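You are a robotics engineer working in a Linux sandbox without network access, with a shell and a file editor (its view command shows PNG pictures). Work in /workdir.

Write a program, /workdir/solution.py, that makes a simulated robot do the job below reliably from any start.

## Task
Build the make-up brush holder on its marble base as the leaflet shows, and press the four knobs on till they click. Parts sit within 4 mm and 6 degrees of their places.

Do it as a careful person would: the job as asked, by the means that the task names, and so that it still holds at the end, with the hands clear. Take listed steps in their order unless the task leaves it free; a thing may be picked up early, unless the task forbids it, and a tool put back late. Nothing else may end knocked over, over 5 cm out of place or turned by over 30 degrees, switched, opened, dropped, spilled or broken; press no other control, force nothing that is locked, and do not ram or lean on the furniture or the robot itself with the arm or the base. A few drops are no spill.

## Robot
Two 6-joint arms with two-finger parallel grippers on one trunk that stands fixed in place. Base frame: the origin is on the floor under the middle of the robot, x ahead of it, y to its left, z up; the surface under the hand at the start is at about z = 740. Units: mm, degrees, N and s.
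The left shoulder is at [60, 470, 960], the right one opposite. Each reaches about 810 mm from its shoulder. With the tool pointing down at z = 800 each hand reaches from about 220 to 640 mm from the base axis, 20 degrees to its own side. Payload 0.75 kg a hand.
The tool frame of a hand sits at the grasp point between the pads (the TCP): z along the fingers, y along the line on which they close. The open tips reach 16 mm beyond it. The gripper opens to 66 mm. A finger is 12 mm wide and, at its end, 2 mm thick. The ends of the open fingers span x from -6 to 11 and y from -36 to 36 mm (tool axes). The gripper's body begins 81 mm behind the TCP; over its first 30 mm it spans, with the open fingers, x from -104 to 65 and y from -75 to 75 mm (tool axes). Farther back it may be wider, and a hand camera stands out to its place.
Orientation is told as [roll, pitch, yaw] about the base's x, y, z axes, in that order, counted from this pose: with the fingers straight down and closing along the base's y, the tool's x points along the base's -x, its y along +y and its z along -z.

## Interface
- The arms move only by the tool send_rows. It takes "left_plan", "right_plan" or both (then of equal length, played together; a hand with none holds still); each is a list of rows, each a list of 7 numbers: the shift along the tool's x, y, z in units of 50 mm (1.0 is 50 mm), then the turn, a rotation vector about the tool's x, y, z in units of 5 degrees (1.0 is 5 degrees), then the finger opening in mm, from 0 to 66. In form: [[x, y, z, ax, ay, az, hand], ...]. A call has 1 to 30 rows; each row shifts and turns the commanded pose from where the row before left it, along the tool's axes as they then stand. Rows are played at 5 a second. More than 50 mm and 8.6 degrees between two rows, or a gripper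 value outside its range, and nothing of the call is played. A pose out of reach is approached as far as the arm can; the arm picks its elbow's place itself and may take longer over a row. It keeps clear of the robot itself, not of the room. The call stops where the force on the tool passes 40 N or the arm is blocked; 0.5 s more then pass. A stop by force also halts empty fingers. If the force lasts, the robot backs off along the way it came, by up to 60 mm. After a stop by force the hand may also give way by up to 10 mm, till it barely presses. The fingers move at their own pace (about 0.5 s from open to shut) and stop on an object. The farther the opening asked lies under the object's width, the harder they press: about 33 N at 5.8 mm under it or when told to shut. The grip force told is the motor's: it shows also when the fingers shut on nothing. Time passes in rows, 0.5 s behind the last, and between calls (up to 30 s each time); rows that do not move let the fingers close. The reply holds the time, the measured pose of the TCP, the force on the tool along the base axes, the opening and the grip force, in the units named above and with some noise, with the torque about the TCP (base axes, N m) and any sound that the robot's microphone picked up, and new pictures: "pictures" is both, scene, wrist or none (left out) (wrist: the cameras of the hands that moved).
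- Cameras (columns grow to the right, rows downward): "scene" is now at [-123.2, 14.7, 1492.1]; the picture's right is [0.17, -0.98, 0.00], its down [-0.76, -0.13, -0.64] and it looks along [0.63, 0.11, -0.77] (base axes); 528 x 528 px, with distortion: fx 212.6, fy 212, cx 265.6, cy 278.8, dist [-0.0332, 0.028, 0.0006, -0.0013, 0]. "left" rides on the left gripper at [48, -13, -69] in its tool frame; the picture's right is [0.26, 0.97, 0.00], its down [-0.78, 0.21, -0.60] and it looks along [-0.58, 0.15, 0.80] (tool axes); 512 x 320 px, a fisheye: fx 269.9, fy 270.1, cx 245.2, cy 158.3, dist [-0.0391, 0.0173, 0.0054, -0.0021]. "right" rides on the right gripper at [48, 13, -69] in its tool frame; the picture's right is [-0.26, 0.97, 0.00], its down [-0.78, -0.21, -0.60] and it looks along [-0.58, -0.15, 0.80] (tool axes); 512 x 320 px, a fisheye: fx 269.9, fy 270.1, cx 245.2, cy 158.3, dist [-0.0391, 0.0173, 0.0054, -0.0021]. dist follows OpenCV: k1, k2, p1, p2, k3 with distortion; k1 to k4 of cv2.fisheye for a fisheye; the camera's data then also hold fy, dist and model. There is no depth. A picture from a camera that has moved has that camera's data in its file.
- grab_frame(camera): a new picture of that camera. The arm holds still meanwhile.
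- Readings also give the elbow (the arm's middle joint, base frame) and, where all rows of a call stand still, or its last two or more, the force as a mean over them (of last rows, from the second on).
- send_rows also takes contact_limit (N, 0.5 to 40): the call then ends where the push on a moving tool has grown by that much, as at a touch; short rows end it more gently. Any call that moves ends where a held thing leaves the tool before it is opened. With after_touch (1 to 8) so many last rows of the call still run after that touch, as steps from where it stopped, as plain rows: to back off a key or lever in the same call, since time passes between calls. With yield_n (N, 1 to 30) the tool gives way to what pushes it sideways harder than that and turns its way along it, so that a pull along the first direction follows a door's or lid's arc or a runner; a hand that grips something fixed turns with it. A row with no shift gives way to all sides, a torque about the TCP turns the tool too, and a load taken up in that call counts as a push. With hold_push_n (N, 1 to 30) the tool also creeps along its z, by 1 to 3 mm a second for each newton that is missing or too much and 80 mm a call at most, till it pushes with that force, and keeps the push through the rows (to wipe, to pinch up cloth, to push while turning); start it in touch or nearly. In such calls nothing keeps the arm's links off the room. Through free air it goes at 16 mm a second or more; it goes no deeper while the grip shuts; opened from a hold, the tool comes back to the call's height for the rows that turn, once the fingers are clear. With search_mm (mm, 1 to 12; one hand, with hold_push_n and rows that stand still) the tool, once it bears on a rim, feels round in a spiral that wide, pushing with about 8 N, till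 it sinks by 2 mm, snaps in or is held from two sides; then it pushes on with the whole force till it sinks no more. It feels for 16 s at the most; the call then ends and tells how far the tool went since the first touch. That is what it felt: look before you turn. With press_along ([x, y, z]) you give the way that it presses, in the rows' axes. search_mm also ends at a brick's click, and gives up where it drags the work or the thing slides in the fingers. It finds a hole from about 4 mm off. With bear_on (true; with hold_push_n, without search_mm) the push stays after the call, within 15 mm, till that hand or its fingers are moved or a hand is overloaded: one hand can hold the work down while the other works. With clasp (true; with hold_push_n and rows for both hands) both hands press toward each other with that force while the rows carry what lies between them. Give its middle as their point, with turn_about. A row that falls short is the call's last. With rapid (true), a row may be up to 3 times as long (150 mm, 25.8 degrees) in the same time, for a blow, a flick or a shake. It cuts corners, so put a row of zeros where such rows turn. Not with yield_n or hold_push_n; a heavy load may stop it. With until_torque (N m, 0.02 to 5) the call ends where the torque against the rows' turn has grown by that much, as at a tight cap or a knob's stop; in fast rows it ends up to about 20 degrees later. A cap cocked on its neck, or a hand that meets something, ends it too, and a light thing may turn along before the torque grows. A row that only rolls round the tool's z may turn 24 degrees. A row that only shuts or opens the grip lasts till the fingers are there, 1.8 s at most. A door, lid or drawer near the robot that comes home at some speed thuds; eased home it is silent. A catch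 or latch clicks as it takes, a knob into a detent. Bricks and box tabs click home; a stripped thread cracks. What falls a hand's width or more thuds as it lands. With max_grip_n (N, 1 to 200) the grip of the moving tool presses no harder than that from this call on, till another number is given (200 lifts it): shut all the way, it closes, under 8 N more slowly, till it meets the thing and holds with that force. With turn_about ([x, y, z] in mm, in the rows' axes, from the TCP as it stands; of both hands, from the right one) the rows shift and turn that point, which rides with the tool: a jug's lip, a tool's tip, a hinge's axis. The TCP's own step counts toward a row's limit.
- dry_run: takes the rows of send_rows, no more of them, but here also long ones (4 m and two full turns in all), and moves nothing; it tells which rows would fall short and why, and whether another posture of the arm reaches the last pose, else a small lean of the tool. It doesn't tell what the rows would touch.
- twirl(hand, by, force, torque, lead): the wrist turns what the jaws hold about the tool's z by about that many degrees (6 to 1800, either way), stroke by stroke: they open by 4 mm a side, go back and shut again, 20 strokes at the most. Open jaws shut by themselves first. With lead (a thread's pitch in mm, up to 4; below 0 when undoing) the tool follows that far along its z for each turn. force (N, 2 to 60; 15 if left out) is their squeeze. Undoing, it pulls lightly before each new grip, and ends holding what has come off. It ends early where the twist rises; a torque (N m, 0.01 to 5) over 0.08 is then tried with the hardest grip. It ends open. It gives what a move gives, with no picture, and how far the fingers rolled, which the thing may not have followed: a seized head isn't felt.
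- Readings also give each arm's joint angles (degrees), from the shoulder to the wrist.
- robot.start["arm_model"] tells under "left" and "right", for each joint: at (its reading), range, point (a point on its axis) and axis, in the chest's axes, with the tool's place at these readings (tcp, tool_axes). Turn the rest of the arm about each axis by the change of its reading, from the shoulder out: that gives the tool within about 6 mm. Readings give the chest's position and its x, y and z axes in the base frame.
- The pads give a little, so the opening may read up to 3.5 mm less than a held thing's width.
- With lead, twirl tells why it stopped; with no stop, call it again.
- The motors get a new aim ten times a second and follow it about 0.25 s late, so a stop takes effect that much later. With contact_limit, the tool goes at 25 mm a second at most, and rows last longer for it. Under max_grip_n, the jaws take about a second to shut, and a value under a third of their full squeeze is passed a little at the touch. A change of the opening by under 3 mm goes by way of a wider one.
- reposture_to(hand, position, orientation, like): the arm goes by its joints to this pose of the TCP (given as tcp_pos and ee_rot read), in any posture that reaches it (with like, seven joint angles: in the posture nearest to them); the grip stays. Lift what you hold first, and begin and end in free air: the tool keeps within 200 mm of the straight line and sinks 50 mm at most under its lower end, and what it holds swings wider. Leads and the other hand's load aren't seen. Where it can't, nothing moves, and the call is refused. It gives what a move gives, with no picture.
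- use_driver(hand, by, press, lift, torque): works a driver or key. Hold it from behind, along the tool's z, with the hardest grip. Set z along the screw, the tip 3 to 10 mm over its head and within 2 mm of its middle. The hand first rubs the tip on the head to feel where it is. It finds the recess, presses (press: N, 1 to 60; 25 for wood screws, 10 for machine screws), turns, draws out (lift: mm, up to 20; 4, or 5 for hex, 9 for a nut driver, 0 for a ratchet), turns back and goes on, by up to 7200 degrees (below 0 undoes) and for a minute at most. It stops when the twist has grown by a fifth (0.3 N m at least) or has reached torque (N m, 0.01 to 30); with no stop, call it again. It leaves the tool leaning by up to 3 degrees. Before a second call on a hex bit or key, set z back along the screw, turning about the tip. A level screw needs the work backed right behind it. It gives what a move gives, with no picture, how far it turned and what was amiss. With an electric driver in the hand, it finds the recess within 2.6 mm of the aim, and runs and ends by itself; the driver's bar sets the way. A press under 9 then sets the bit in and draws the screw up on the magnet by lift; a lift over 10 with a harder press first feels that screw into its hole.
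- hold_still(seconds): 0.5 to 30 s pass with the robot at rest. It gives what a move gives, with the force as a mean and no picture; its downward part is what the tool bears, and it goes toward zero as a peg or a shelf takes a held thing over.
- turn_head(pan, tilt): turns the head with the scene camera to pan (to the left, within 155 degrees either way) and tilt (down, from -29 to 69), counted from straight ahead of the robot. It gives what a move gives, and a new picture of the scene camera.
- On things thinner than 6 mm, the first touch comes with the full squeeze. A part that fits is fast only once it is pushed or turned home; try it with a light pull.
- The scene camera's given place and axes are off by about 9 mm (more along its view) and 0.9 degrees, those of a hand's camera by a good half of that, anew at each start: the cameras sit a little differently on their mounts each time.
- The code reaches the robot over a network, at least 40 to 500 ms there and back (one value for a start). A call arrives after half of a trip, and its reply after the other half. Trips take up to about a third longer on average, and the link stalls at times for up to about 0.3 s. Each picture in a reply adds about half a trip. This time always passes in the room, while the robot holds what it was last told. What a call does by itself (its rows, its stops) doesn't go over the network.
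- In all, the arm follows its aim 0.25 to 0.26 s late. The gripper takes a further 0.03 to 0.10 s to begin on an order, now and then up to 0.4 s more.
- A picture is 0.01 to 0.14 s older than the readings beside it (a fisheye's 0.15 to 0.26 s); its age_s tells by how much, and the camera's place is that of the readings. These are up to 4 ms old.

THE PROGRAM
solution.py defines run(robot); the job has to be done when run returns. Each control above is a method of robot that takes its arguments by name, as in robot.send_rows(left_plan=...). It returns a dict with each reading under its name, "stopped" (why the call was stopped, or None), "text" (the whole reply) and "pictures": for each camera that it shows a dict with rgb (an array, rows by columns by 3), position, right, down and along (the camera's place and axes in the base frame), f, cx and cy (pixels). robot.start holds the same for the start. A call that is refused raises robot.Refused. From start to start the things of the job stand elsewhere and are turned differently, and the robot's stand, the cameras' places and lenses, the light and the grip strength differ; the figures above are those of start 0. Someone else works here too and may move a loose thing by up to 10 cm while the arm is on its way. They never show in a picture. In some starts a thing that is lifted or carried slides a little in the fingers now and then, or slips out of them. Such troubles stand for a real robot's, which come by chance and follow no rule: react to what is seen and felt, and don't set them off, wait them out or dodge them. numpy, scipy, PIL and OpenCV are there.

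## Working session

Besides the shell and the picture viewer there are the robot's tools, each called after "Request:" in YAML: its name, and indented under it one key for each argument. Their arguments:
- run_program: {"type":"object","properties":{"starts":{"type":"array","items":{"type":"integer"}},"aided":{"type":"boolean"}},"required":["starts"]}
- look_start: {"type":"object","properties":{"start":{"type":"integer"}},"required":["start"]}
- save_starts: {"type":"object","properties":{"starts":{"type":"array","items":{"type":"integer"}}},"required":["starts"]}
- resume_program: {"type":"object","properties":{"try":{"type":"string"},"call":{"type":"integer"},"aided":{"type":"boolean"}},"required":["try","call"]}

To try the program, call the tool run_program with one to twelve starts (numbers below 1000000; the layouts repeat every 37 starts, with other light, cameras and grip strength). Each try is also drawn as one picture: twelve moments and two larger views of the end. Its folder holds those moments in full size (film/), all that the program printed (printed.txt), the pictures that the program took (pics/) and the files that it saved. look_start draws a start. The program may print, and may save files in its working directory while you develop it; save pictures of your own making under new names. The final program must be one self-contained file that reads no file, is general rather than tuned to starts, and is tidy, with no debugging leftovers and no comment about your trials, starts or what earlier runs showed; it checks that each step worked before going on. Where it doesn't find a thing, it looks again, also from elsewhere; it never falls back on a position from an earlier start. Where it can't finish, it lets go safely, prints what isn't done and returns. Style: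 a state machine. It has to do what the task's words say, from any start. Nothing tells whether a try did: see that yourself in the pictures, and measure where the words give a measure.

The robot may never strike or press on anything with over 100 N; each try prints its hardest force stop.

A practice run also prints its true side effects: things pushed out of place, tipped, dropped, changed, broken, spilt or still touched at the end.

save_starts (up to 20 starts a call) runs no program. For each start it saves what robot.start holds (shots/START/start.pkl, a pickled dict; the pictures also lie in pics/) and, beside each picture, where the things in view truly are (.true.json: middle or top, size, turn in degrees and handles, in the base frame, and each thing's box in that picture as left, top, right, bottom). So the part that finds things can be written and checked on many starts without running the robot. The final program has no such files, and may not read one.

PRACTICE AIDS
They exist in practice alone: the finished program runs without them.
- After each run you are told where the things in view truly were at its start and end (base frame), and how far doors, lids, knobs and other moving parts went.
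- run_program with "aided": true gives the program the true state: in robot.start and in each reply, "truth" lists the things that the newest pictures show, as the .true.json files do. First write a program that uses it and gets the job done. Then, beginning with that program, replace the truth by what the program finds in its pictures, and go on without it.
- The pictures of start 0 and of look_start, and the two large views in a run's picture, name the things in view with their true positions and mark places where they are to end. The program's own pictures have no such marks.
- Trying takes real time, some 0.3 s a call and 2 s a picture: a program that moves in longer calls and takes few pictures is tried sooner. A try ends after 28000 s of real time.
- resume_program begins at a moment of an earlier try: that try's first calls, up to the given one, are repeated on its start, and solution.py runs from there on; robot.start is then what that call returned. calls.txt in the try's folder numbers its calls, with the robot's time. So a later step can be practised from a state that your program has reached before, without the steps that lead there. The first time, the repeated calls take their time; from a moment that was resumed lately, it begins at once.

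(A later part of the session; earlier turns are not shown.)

View /workdir/tmp/m.png

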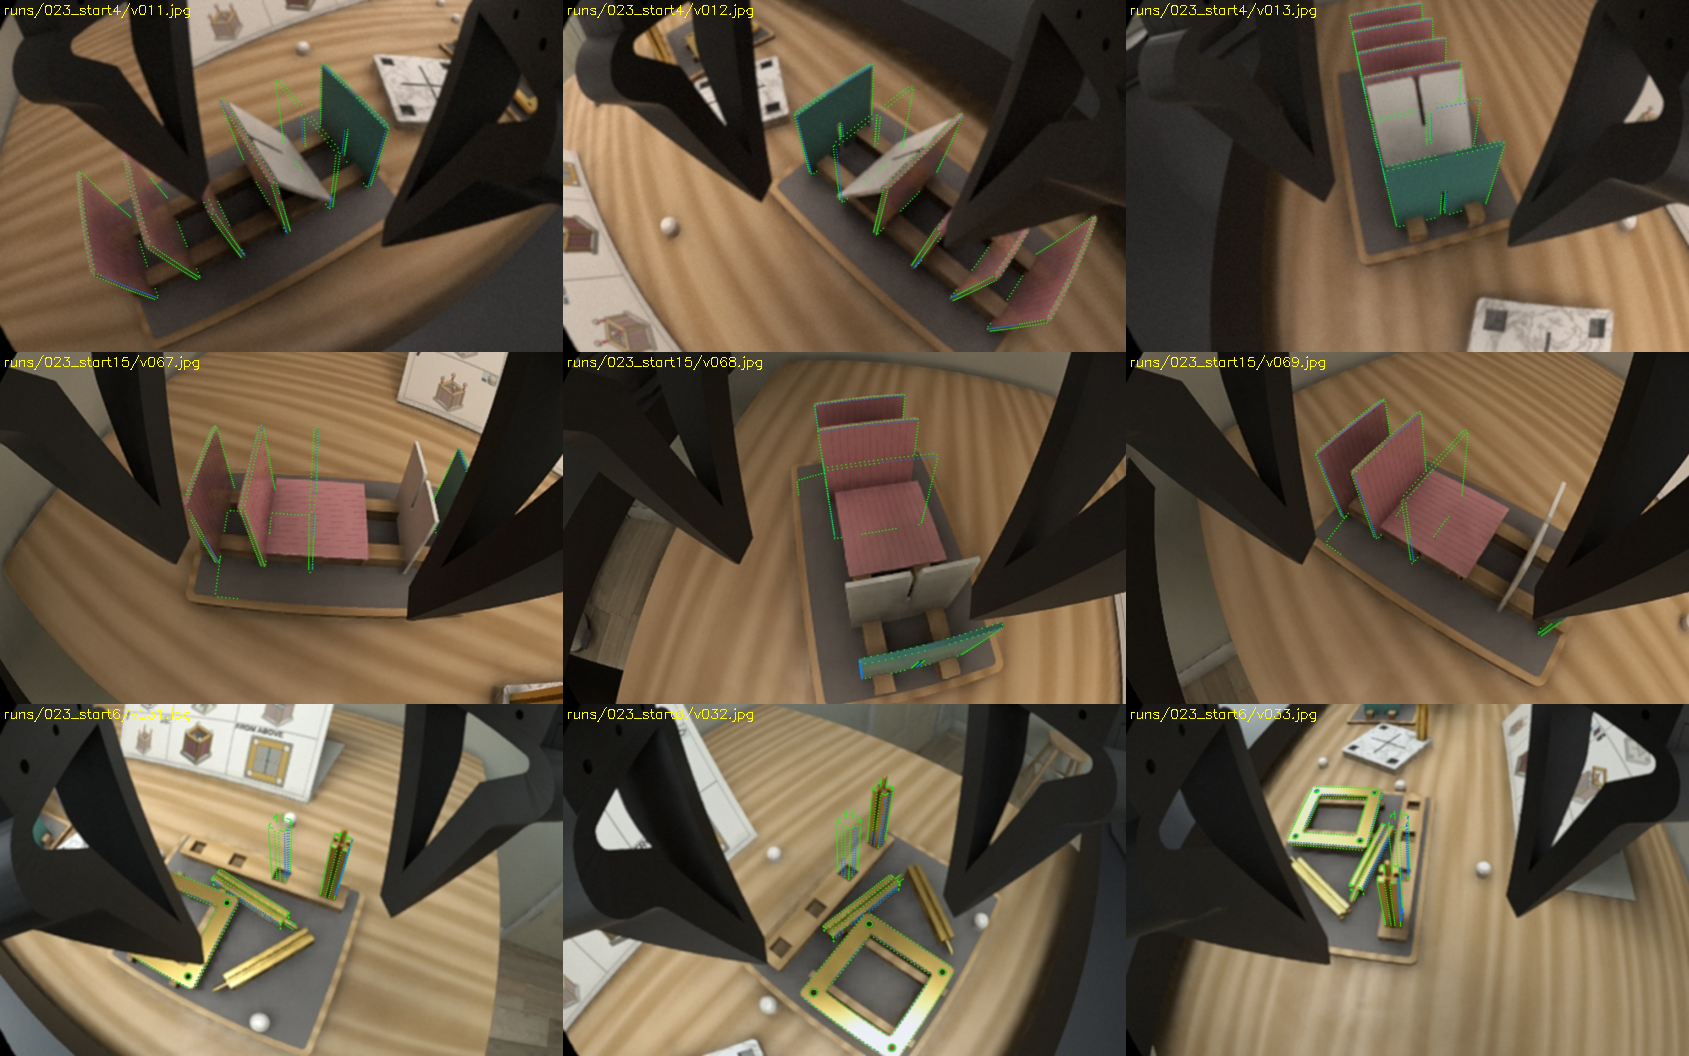

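```bash
cd /workdir; F='hover\|press\|trace\|== seat\|== survey\|place_base\|== carry\|change_view\|== recover\|== fetch\|== study\|== search\|marbl'; awk -F'[][ ]' '/^\[/{n=$2} n>=174' runs/023_start14/log.txt | grep -v "$F" | cut -c1-250 | head -50; echo;  awk -F'[][ ]' '/^\[/{n=$2} n>=104 && n<=135 || n>=275 && n<=300' runs/023_start3/log.txt | grep -v "$F" | cut -c1-200
```

```text
[174 280s] TROUBLE Trouble('the part slipped')
       v41 post  r:0.65/12 r:0.65/25 r:0.70/15; top  r:0.70/24 r:0.53/45 r:0.71/32; post ABSENT r!0.10/17 r!0.12/25 r!0.10/17 r!0.10/17 r!0.11/25 r!0.20/18;
[187 306s] find post False [ 537.1 -193.1  808.3] [-0.01, 0.01, 1.0]
[187 306s] TROUBLE Trouble('the post was not found')
       v44 post  r:0.75/19 r:0.61/16 r:0.68/17; top  r:0.63/21 r:0.78/36 r:0.63/34;
[196 326s] find post True [ 586.6 -205.3  747.1] [0.1, 1.0, -0.0]
[196 326s] pick post right [ 536.6 -249.5  752.6] lean 0 tilt 15
       v47 post  r:0.65/18; post  r:0.63/18;
[207 346s] DROP post
[208 348s] TROUBLE Trouble('the part slipped')
[213 353s] HEARD None STOP stopped in row 2 (right hand): the force on the tool passed its limit at 40 N (the readings are from after the stop); the commanded pose is now the measured one
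[213 353s] TROUBLE Trouble('the right arm was stopped: stopped in row 2 (right hand): the force on the tool passed its limit at 40 N (the readings are from after the stop); the commanded pose is now the measured one')
[225 368s] pick post right [ 537.2 -249.7  752.6] lean 1 tilt 15
       v49 post ABSENT r!0.10/18 r!0.14/17;
[228 370s] TROUBLE Gone('the post is not where it should be')
       v50 post  r:0.56/14 r:0.54/19 r!0.35/18 r:0.55/14 r:0.54/19 r!0.35/18; top  r:0.61/25 r:0.65/25 r:0.57/43; post ABSENT r!0.06/18 r!0.11/19 r!0.13/24 r!0.09/18 r!0.11/19 r!0.12/24;
[238 393s] find post True [ 603.8 -288.3  752.9] [0.99, 0.12, -0.1]
[238 393s] pick post right [ 581.7 -261.5  748.4] lean 91 tilt 90
       v53 post  r:0.45/14 r:0.45/14; post  r:0.43/14 r:0.43/14;
[255 421s] restage post [ 553.5 -424.7  747.9] 90
[255 421s] pick post right [ 553.5 -424.7  747.9] lean 90 tilt 75
       v55 post  r:0.57/20; post  r:0.55/20;
[277 464s] look [ 0.7 -1.3 19.   0.3 -2.5 -0.2] [0.2 0.3 0.3]
[288 477s] look [-0.5 -2.2 16.   7.6 -6.  -1.2] [0.2 0.2 0.2]
[299 489s] look [-0.2 -1.8 15.8  7.2 -6.5 -1.4] [0.2 0.2 0.2]
[306 498s] look [ 0.6  3.  17.  -6.4 -7.6  0.9] [0.3 0.3 0.2]
[309 502s] look [-0.7  2.3 16.7 -6.9 -6.7  0.8] [0.3 0.2 0.2]
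[321 516s] look [ 1.5  6.4 16.7 -6.4 -7.9  1. ] [0.3 0.2 0.2]
[334 530s] look [-3.6  6.9 16.5 -8.4 -8.1  2.3] [0.3 0.2 0.2]
[345 543s] look [-3.6 -4.5 14.8  7.2 -2.2 -1.2] [0.4 0.3 0.2]
[348 546s] look [-2.  -2.8  2.1  7.2 -2.7 -1.1] [0.4 0.5 0.6]
[358 561s] look [ 0.1  3.2  0.4  0.3 -0.8  0.5] [0.4 0.4 0.3]
[358 561s] == release post 7
[361 566s] HEARD thud STOP None
[361 566s] == check
[363 569s] TROUBLE Gone('the post is not where it should be')
       v79 post  r:0.68/11 r:0.50/18 r:0.53/20; post hid r!0.00/0 r!0.00/0 r!0.00/0;
[376 600s] find post False [385.6  18.7 800.9] [-0.0, -0.0, 1.0]
[376 600s] TROUBLE Trouble('the post was not found')
[376 600s] == give_up
[376 600s] == finish
[380 611s] END cpu 32

[104 159s] TROUBLE Trouble('the part slipped')
       v25 post  r:0.73/18 r:0.69/26 r:0.72/24; post  r!0.00/1 r:0.75/15 r:0.72/10; top  r:0.81/28 r:0.66/37 r:0.84/26; post  r!0.20/20 r:0.61/20 r!0.28/18 r!0.18/20 r:0.63/19 r!0.28/18;
[116 182s] find top frame True [ 530.9 -196.8  793.4] [-1.0, 0.09, 0.0]
[116 182s] find post True [ 480.2 -108.8  760.5] [0.07, 0.98, -0.2]
[116 182s] pick post left [ 476.3 -163.5  771.9] lean 102 tilt 53
       v28 post ABSENT l!0.26/14 l!0.29/14;
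[121 198s] TROUBLE Gone('the post is not where it should be')
       v29 post  r:0.77/12 r:0.66/12 r:0.67/13; post  r!0.00/0 r:0.49/10 r:0.57/9; top ABSENT r!0.38/12 r!0.27/9 r!0.29/25 r!0.39/12 r!0.34/9 r!0.35/24; post ABSENT r!0.35/17 r!0.28/16 r!0.30/16 r!0.3
[133 218s] find top frame True [ 433.3 -111.3  764.1] [0.0, -0.0, 1.0]
[133 218s] find post True [ 539.  -151.1  817.7] [0.0, 0.0, 1.0]
[133 218s] pick post right [ 538.8 -151.2  761.7] lean 0 tilt 32
       v32 post  r:0.75/19; post  r:0.72/19;
[275 486s] find top frame False [ 433.5 -111.5  763.5] [-0.0, -0.0, 1.0]
[275 486s] TROUBLE Trouble('the top frame was not found')
[284 506s] find top frame True [ 434.  -110.6  762.7] [0.01, 0.0, 1.0]
[284 506s] find post True [ 516.2 -310.8  752.7] [0.69, 0.72, 0.09]
[284 506s] pick post right [ 477.4 -350.9  747.5] lean 85 tilt 53
[286 518s] TROUBLE Trouble('no free way for the right arm')
       v70 post  r:0.56/16 r:0.50/20 r:0.56/17;
[296 542s] find post True [ 505.  -322.5  750.9] [-0.69, -0.72, -0.11]
[296 542s] pick post right [ 543.4 -282.1  756.9] lean 96 tilt 53
       v73 post  r:0.68/15; post  r:0.65/14;
```

```bash
cd /workdir; wc -l src/*; ls tmp dev; cat src/h_job.py
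```

```text
   152 src/a_geom.py
   275 src/b_shapes.py
   381 src/c_filter.py
   119 src/ca_find.py
    77 src/cb_hunt.py
   201 src/d_hand.py
   187 src/e_plan.py
   184 src/f_parts.py
   334 src/g_fit.py
   487 src/h_job.py
  2397 total
dev:
build.py
core.py
ef.py
fing.py
kin.py
lib0.py
lib1.py
mont.py
plot.py
tw.py
v0.py
view.py

tmp:
a.png
b.png
basefits.pkl
c.png
cal.pkl
ck.py
common.py
crop.py
dbg.py
e1.py
e2.py
e3.py
e4.py
e5.py
e6.py
e7.py
e8.py
e9.py
fing.pkl
fr.py
j.py
log.txt
m.png
p1.py
pa.py
s.py
sub.py
t1.py
t10.py
t11.py
t12.py
t13.py
t14.py
t15.py
t16.py
t17.py
t2.out
t2.py
t20.py
t21.py
t22.py
t23.py
t24.py
t3.py
t4.py
t5.py
t6.py
t7.py
t8.py
t9.py
v1.py
v900.jpg
v901.jpg
x_drop.py
x_post.py
z0.png
z00.png
z01.png
z02.png
z1.png
z10.png
z11.png
z12.png
z2.png
z3.png
zl0.png
zl1.png
zl2.png
zr0.png
zr1.png
zr2.png


# ---------------------------------------------------------------- where the base should stand

def strain(rig, places):
    """How hard the arms find it to reach all seats of a base at these places (x, y, yaw)."""
    terms = []
    for hand, askew_cost, limit, scale in ((rig.left, -0.8, 490, 25), (rig.right, 1.1, 610, 40)):
        x, y = (places[:, :2] - hand.chain.shoulder[:2]).T
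        askew = abs(wrap(places[:, 2] - np.degrees(np.arctan2(y, x)), 90))
        terms.append(np.maximum(np.hypot(x, y) + askew_cost * askew - limit, 0) / scale)
    return np.hypot(*terms)


def inset_in(outline, points):
    """How far the points lie inside a convex outline that runs anticlockwise."""
    along = unit(np.roll(outline, -1, 0) - outline)
    inward = np.c_[-along[:, 1], along[:, 0]]
    return (points @ inward.T - (outline * inward).sum(1)).min(-1)


def off_path(points, start, ends):
    """The distances of points from the lines that lead from a start to each end."""
    way = ends - start
    t = np.clip((points - start) @ way.T / (np.square(way).sum(1) + 1e-9), 0, 1)
    return np.linalg.norm(points[:, None] - start - t[..., None] * way, axis=-1)


def plan_slide(rig, base, goal):
    """The hand and the grasp, on a free socket's wall, with which the base can be slid to the goal."""
    things, options = rig.obstacles(base), []
    path = [base.pose(), *between(base.pose(), goal, 50, 15)]
    for hand, (cost, grasp) in itertools.product(rig.hands, BASE.grasps):
        spare = min(15, *(ease(hand, T @ grasp) for T in path))
        trailing = norm((path[0] @ grasp)[:2, 3] - goal[:2, 3]) - norm(path[0][:2, 3] - goal[:2, 3])
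        if spare > 1:
            options.append((cost - spare + 0.15 * trailing, len(options), hand, grasp))
    for _, _, hand, grasp in sorted(options)[:20]:
        if min(room(hand, backed(T @ grasp, back), 18, things) for T in path for back in (0, 40)) > 4:
            return hand, grasp
    return None


def base_goals(rig, base, table, knobs):
    """Poses to which the base can be slid, better than its own and best first, with the knobs in the way."""
    here = np.r_[base.place()[:2], yaw_of(base.pose())]
    places = np.array(list(itertools.product(range(250, 560, 10), range(-30, 230, 10), here[2] + np.arange(-28, 29, 7))))
    spots = np.reshape([knob.place()[:2] for knob in knobs], (-1, 2))
    in_way = off_path(spots, here[:2], places[:, :2]) < 105
    cost = (strain(rig, places) ** 2 + np.linalg.norm(places[:, :2] - here[:2], axis=1) / 300
            + abs(places[:, 2] - here[2]) / 100 + 0.5 * in_way.sum(0))
    slight = (np.linalg.norm(places[:, :2] - here[:2], axis=1) < 25) & (abs(places[:, 2] - here[2]) < 12)
    cost[slight | (inset_in(table, places[:, :2]) < 72)] = np.inf
    fixtures = [thing for thing in rig.obstacles() if not isinstance(thing, Part)]
    rim = square(BASE_HALF, -12, np.linspace(-60, 45, 8))
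    needed = min(10.0, clearance(apply(base.pose(), rim), fixtures) - 1)
    for k in np.argsort(cost)[:(cost < 0.8 * strain(rig, here[None])[0] ** 2 - 0.2).sum()]:
        goal = frame((*places[k, :2], base.place()[2]), yaw=places[k, 2])
        if all(clearance(apply(T, rim), fixtures, 12) >= needed for T in between(base.pose(), goal, 20, 7)[::-1]):
            yield goal, [knob for knob, near in zip(knobs, in_way[:, k]) if near]


# ---------------------------------------------------------------- the job

ORDER = [WHITE, TEAL] + [POST] * 4 + [PANE] * 4 + [FRAME] + [KNOB] * 4
SURVEY = [("left", 280, 330, 0), ("left", 280, 110, 0), ("right", 280, -330, 0), ("right", 280, -110, 0),
          ("right", 390, -220, 0), ("right", 390, -430, 0), ("right", 330, -60, 30), ("left", 390, 220, 0),
          ("left", 330, 60, -30), ("left", 390, 430, 0), ("right", 250, -220, -40), ("right", 420, -130, 50)]


class Build:
    """The job as a state machine: each state is a method that returns the next state."""

    MOST_ATTEMPTS, MOST_SETBACKS = 14, 7

    def __init__(self, robot):
        self.rig = rig = Rig(robot)
        self.base, self.leaflet = Part(rig, BASE), rig.add("leaflet", leaflet_shape())
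        self.rack, self.board = rig.add("rack", RACK), rig.add("board", BOARD)
        self.parts = [Part(rig, kind) for kind in ORDER]
        for slot, plate in enumerate(self.of(TEAL) + self.of(WHITE) + self.of(PANE)):
            plate.put(self.rack, frame((0, 40 * slot, 13)), [1.2, 0.7, 0.3, 1.5, 0.1, 0.5])
        for y, post in zip((84, 28, -28, -84), self.of(POST)):
            post.put(self.board, frame((0, y, 12)), [0.4, 0.4, 0.3, 0.3, 0.3, 1.0])
        self.of(FRAME)[0].put(self.board, frame((-100, 55, 21)), [1.0, 1.0, 0.3, 0.1, 0.1, 1.0])
        self.table, self.leaflet_score = np.zeros((0, 2)), 0.5
        self.part = self.hand = self.fitter = self.trouble = self.last_seen = None
        self.slides = self.setbacks = 0

    def run(self):
        state = self.wake
        while state:
            try:
                state = state()
            except (Trouble, self.rig.robot.Refused) as trouble:
                self.trouble, self.setbacks = trouble, self.setbacks + 1
                if state == self.finish:
                    state = self.report
                elif state == self.give_up:
                    state = self.finish
                else:
                    state = self.recover if self.setbacks <= self.MOST_SETBACKS else self.give_up

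    # What is known

    def of(self, kind):
        return [part for part in self.parts if part.kind is kind]

    def built(self, kind):
        return [part for part in self.of(kind) if part.seat is not None]

    def loose(self, kind):
        return [part for part in self.of(kind) if part.seat is None and part.found()]

    def due(self):
        """The sort of part that the leaflet asks for next."""
        return next((part.kind for part in self.parts if part.seat is None), None)

    def members(self, holder):
        return [part for part in self.parts if part.parent is holder and part.placed]

    def vacancy(self, kind, hand):
        """The next seat for a part (as poses in the base's frame), its mates and the points to watch."""
        posts = self.built(POST)
        if kind is WHITE:
            return [frame(-GROOVE_DEPTH * UP, yaw=yaw) for yaw in QUARTERS], [], [(-37, 0, 6), (37, 0, 6), (0, 0, 40)]
        if kind is TEAL:
            white, = self.built(WHITE)
            return [white.seat @ frame(yaw=yaw) for yaw in (90, 270)], [white], [(0, 0, z) for z in (6, 40, 80)]
        if kind is FRAME:
            return [frame(POST_TOP * UP, yaw=yaw) for yaw in QUARTERS], posts, square(PITCH, 18, (PITCH,))
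        free = [place for place in square(PITCH, 0, (0 if kind is PANE else PITCH,))
                if all(norm(part.seat[:2, 3] - place[:2]) > 9 for part in self.built(kind))]
        place = max(free, key=lambda place: norm(apply(self.base.pose(), place) - hand.chain.shoulder))
        if kind is POST:
            return [frame(place - SOCKET_DEPTH * UP, yaw=yaw) for yaw in QUARTERS], [], [(0, 0, 13), (0, 0, 32)]
        if kind is PANE:
            mates = [post for post in posts if norm(post.seat[:2, 3] - place[:2]) < 50]
            return [frame(place, yaw=bearing(place) + yaw) for yaw in (90, 270)], mates, [(-38, 0, 85), (38, 0, 85)]
        top = place + (POST_TOP + FRAME_HEIGHT + 1) * UP
        return [frame(top, yaw=yaw) for yaw in range(0, 360, 20)], self.built(FRAME), [(0, 0, 8), (0, 0, 25)]

    # Looking round

    def take_in(self, hand):
        """Notes all that the hand's camera shows of the table and of the things not yet found."""
        if not hand.calibrated:
            self.rig.calibrate(hand)
        view, = self.rig.look(hand)
        colours = Colours(view, self.rig.woods)
        for holder in (self.base, self.board, self.rack):
            edged = [body for body in (holder, *self.members(holder)) if len(body.shape.rows)]
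            if edged and holder.placed:
                view.fit(edged, need=0.45, least=12)
            elif edged:
                locate(colours, holder, self.members(holder), BASE_HEIGHT * (holder is self.base))
        dots = self.leaflet.shape.dots + (0, 0, TABLE_Z, 0, 0)
        for place in colours.spot(dots, lambda places: abs(places[:, 2]) < 50, self.leaflet_score)[:1]:
            self.leaflet.put(None, frame((*place[:2], TABLE_Z), yaw=place[2]), np.zeros(6))
            self.leaflet_score = colours.score(dots, place[None])[0]
        bare = np.r_[self.table, colours.table()].astype(np.float32)
        self.table = cv2.convexHull(bare)[:, 0].astype(float) if len(bare) else self.table
        self.note_knobs(colours)

    def note_knobs(self, colours):
        taken = [knob for knob in self.of(KNOB) if knob.parent is not None]
        for xy in colours.knobs(KNOB.shape):
            holders = [holder for holder in (self.board, self.rack) if holder.placed]
            place = np.array([*xy, TABLE_Z + 9 * (clearance(np.array([(*xy, TABLE_Z + 4)]), holders) < 0)])
            others = [thing for thing in self.rig.obstacles() if thing not in self.of(KNOB) or thing in taken]
            free = [knob for knob in self.of(KNOB) if knob not in taken]
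            apart = [norm(knob.place() - place) if knob.placed else 32 for knob in free]
            if free and min(apart) <= 32 and not blocked(colours.view.camera.place(), place[None] + 14 * UP, others)[0]:
                taken.append(free[int(np.argmin(apart))])
                taken[-1].put(None, frame(place), [8, 8, 0.5, 0, 0, 0])
                taken[-1].studied = False

    def missing(self):
        """What has to be found before the job can go on."""
        wanted = [self.base] + [part for part in self.parts if part.seat is None and part.kind is not KNOB]
        return [part for part in wanted if not part.found()] or (self.due() is KNOB and not self.loose(KNOB))

    def nearest_hand(self, place):
        return min((hand for hand in self.rig.hands if not hand.load), key=lambda hand: norm(hand.chain.shoulder - place))

    def refind(self, thing):
        """Looks down on the place of a thing that may have been moved. False if it is not found."""
        place, yaw, members = thing.place(), yaw_of(thing.pose()), self.members(thing)
        hand = self.nearest_hand(place)
        go_look(hand, np.mean([body.place() for body in members or [thing]], 0) + 20 * UP, 300, 58)
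        colours = Colours(self.rig.look(hand)[0], self.rig.woods)

        def near(places):
            return (np.linalg.norm(places[:, :2] - place[:2], axis=1) < 170) & (abs(wrap(places[:, 2] - yaw)) < 44)

        if thing in self.of(KNOB):
            thing.placed = False
            self.note_knobs(colours)
            return thing.placed
        found = locate(colours, thing, members, BASE_HEIGHT * (thing is self.base), near)
        if thing is self.base:
            self.note_knobs(colours)
        return found

    def shoot_round(self, centre, distance):
        """Views of a place from three sides."""
        hand, shots = self.nearest_hand(centre), []

        def merit(eye):
            return min([220] + [norm(eye - shot.view.camera.place()) for shot in shots]) / 60

        for stand in self.rig.stands:
            go_look(hand, centre, distance, 55, merit=merit)
            shots.append(self.rig.shoot(hand, stand))
        return shots

    # The states

    def wake(self):
        for hand in self.rig.hands:
            hand.jump(rest_pose(hand))
        return self.survey

    def survey(self):
        """Looks over the table, and from further places while something is missing."""
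        for number, (side, x, y, heading) in enumerate(SURVEY):
            if not self.missing() and (number > 3 or self.part):
                return self.place_base
            hand = getattr(self.rig, side)
            hand.opening = 66.0
            travel(hand, frame((x, y, TABLE_Z + 280), hand_axes(heading)))
            self.take_in(hand)
        if self.missing():
            raise Trouble("a part was not found")
        return self.place_base

    def place_base(self):
        """Slides the base to where both arms reach all of it, unless it stands well enough."""
        rig, base = self.rig, self.base
        if strain(rig, np.array([[*base.place()[:2], yaw_of(base.pose())]]))[0] < 0.9 or self.slides > 5:
            return self.fetch
        for goal, knobs in itertools.islice(base_goals(rig, base, self.table, self.loose(KNOB)), 25):
            plan = plan_slide(rig, base, goal)
            if plan:
                self.slides += 1
                if knobs:
                    self.restage(knobs[0], goal)
                else:
                    self.slide_base(*plan, goal)
                return self.survey
        return self.fetch

    def slide_base(self, hand, grasp, goal):
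        base = self.part = self.base
        self.hand = hand
        make_way(hand, *(T @ grasp for T in between(base.pose(), goal, 50, 15)))
        reach_for(hand, base, grasp, 18.0, 15)
        close_on(hand, base)
        base.join(hand.tool)
        hand.glide(goal @ inverse(base.local), step=7, free=False)
        self.leave_base()
        base.placed = self.refind(base)

    def leave_base(self):
        T = self.base.pose()
        self.base.put(None, frame((*T[:2, 3], TABLE_Z + BASE_HEIGHT), yaw=yaw_of(T)), [5, 5, 0.4, 0.15, 0.15, 6])
        let_go(self.hand)

    def free_spots(self, part, goal):
        """Spots of bare table in easy reach that lie off the base's way to the goal, best first."""
        rig, spots = self.rig, TABLE_CELLS[::2, ::2].reshape(-1, 3)
        size = norm(np.subtract(*part.shape.span())) / 2
        spots = spots[(inset_in(self.table, spots[:, :2]) > size + 18)
                      & (off_path(spots[:, :2], self.base.place()[:2], goal[None, :2, 3])[:, 0] > size + 133)]
        reach = np.min([np.linalg.norm((spots - hand.chain.shoulder)[:, :2], axis=1) for hand in rig.hands], 0)
        cost = np.maximum(abs(reach - 470) - 80, 0) + 0.25 * np.linalg.norm(spots - part.place(), axis=1)
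        wanted = max(42, size + 12)
        free = [spot for spot in spots[np.argsort(cost)] if clearance(spot[None], rig.obstacles(part), 100) > wanted]
        return distinct(np.reshape(free, (-1, 3)), 45.0, 25)

    def handy(self, part, T):
        """Whether the part could be taken to its seat from this pose."""
        before = part.parent, part.local
        part.parent, part.local = None, T
        grasp = self.best_plan(part)[3]
        part.parent, part.local = before
        return grasp is not None

    def restage(self, part, goal):
        """Moves a part to a free spot of the table, where it is out of the way and easier to take."""
        options = {hand: list(grips(hand, part)) for hand in self.rig.hands}
        self.part, self.hand, self.fitter, self.last_seen = part, None, None, part.centre()
        for spot in self.free_spots(part, goal):
            for poses in stages(part, spot):
                plans = [(*plan_move(hand, part, poses, options[hand]), hand) for hand in options]
                _, grasp, index, hand = max(plans, key=lambda plan: plan[0])
                if grasp is not None and (part.kind is not self.due() or self.handy(part, poses[index])):
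                    self.hand = hand
                    pick(hand, part, grasp)
                    return set_down(hand, poses[index])
        raise Trouble(f"the {part.name} or its seat is out of reach")

    def best_plan(self, part):
        """The score, hand and grasp that suit the part and its seat best, and what is known of that seat."""
        plans = []
        for hand in self.rig.hands:
            seats, mates, sights = self.vacancy(part.kind, hand)
            score, grasp, index = plan_move(hand, part, [self.base.pose() @ seat for seat in seats])
            plans.append((score, part, hand, grasp, seats[index or 0], mates, sights))
        return max(plans, key=lambda plan: plan[0])

    def fetch(self):
        """Picks up a part of the sort that is due: one that is astray first, and of the knobs the hardest to reach."""
        kind, self.fitter = self.due(), None
        if kind is None:
            return self.finish
        parts = sorted(self.loose(kind), key=lambda part: (part.parent is not None, -lean_of(part.pose()) // 20))
        plans = map(self.best_plan, parts)
        if kind is KNOB:
            plan = min(plans, key=lambda plan: plan[0])
        else:
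            plan = next((plan for plan in plans if plan[3] is not None), None)
        if plan is None or plan[3] is None:
            self.setbacks += 1
            self.restage(plan[1] if plan else parts[0], self.base.pose())
            return self.fetch if self.setbacks <= self.MOST_SETBACKS else self.give_up
        _, self.part, self.hand, grasp, *target = plan
        self.last_seen = self.part.centre()
        pick(self.hand, self.part, grasp)
        self.fitter = Fitter(self.hand, self.base, *target)
        self.rig.sounds = ""
        self.fitter.watch()
        return self.carry

    def carry(self):
        f = self.fitter
        if not f.engaged():
            travel(f.hand, f.tool(raised(f.kind.entry + 12)))
        f.look(slide=2.0)
        return self.seat

    def seat(self):
        """Makes one attempt to seat the part and looks at what came of it; now and then from a new side."""
        f = self.fitter
        if f.attempts >= (4 if f.kind is KNOB else self.MOST_ATTEMPTS):
            self.trouble, self.setbacks = f"the {f.kind.name} would not go in", self.setbacks + 1
            if f.kind is not KNOB or self.setbacks > self.MOST_SETBACKS:
                return self.give_up
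            self.put_back()
            return self.study
        f.attempts += 1
        home = ROUTINES[f.kind](f, f.attempts - 1)
        f.look(slide=0.8)
        if home if f.kind is KNOB else f.seated() and (home or f.kind is not WHITE):
            return self.release
        return self.seat if f.attempts % 3 else self.change_view

    def change_view(self):
        f = self.fitter
        f.watch(shun=f.watcher.camera.place())
        return self.carry

    def release(self):
        f = self.fitter
        resting = f.seat @ lean_white(f) if f.kind is WHITE else f.seat
        f.part.seat = f.seat
        f.part.put(self.base, resting, SEAT_DOUBTS.get(f.kind, LEAN_DOUBTS)[0 if f.kind is WHITE else -1])
        let_go(f.hand)
        return self.check

    def check(self):
        """Sees that the part has stayed in its seat."""
        f = self.fitter
        f.hand.grip(66.0, 2)
        views = self.rig.look(f.watcher, f.hand)
        confirm_base(views, self.base)
        if confirm_seated(views, f.part) is False:
            raise Gone(f.part)
        if f.kind is TEAL:
            confirm_seated(views, f.mates[0])
        self.setbacks, self.fitter = 0, None
        return self.survey

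    def recover(self):
        """After a setback: keeps what is still held, and has the things concerned found again."""
        hand, part, trouble = self.hand, self.part, self.trouble
        load = hand.load if hand else None
        if load is self.base:
            self.leave_base()
        elif load and hand.holds(load.kind):
            return self.carry_on
        elif load:
            self.last_seen = part.centre()
            part.go_back()
            if part.kind is KNOB:
                part.put(None, frame((*self.last_seen[:2], TABLE_Z)), np.zeros(6))
            let_go(hand)
        for hand in self.rig.hands:
            if room(hand, hand.pose(), hand.width, self.rig.obstacles()) < 15:
                let_go(hand)
        self.fitter = None
        if isinstance(trouble, Gone) and trouble.thing is self.base or part is self.base:
            self.base.placed = self.refind(self.base)
        elif part is None:
            pass
        elif part.kind is KNOB:
            if isinstance(trouble, Toppled) or part.seat is None and self.refind(part) and load:
                return self.study
        elif load or part.parent not in (self.board, self.rack) or self.setbacks > 1 or not self.refind(part.parent):
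            return self.search
        return self.survey

    def carry_on(self):
        """Goes on with the part that is still in the fingers."""
        if self.fitter is None:
            self.put_back()
            return self.survey
        if isinstance(self.trouble, Gone) and self.trouble.thing is self.base:
            self.refind(self.base)
        return self.change_view

    def study(self):
        """Looks at a knob from three sides to tell whether it stands, or how it lies."""
        knob = self.part
        views = [shot.view for shot in self.shoot_round(knob.centre(), 150)]
        guesses = [guess(knob, KNOB_DOUBT, frame(knob.centre()))] + knob_guesses(knob)
        knob.placed = knob.studied = bool(confirm(views, knob, guesses, enough=1.0, bias=0.0))
        return self.survey

    def search(self):
        """Finds a part that has gone missing, and any of its neighbours that it has upset."""
        lost, centre = self.part, np.array([*self.last_seen[:2], TABLE_Z + 40])
        shots = self.shoot_round(centre, 240 if self.setbacks % 2 else 320)
        views = [shot.view for shot in shots]
        near = [part for part in self.parts if part.seat is None and part.kind is not KNOB and part is not lost
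                and (not part.placed or norm(part.centre() - centre) < 190)]
        for part in near + [lost]:
            if part.placed:
                found = confirm(views, part, [guess(part, doubt) for doubt in LEAN_DOUBTS], need=0.48)
                shown = [shot.shows(part) for shot in shots]
                part.placed = False not in shown and (bool(found) if part is lost else found is not False)
        for view in views:
            view.bodies = self.rig.obstacles()
        seat, lost.seat = lost.seat, lost.seat if lost.placed else None
        for part in sorted(near + [lost], key=lambda part: part.kind is not FRAME):
            if not part.placed and not Hunt(shots, part, self.rig.obstacles()).find(centre, 200):
                raise Trouble(f"the {part.name} was not found")
            for view in views:
                view.bodies = self.rig.obstacles()
        if seat is not None and at_seat(lost.kind, inverse(self.base.pose() @ seat) @ lost.pose()):
            lost.seat = seat
            lost.put(self.base, seat, LEAN_DOUBTS[-1])
        return self.survey

    def put_back(self):
        holder, local = self.part.origin
        f, self.fitter = self.fitter, None
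        if f and f.engaged():
            f.lift(f.kind.entry + 12)
        set_down(self.hand, local if holder is None else holder.pose() @ local)
        if holder is not None:
            self.part.go_back()

    def give_up(self):
        """Puts a part that is still held back where it came from."""
        if self.hand and self.hand.load is self.base:
            self.leave_base()
        elif self.hand and self.hand.load:
            self.put_back()
        return self.finish

    def finish(self):
        for hand in self.rig.hands:
            if hand.load:
                let_go(hand)
        for hand in self.rig.hands:
            hand.opening = 66.0
            rest(hand)
        return self.report

    def report(self):
        left = [part.name for part in self.parts if part.seat is None]
        print(f"Not done ({self.trouble}): " + ", ".join(left) if left else "The holder is built.")


def run(robot):
    Build(robot).run()
```

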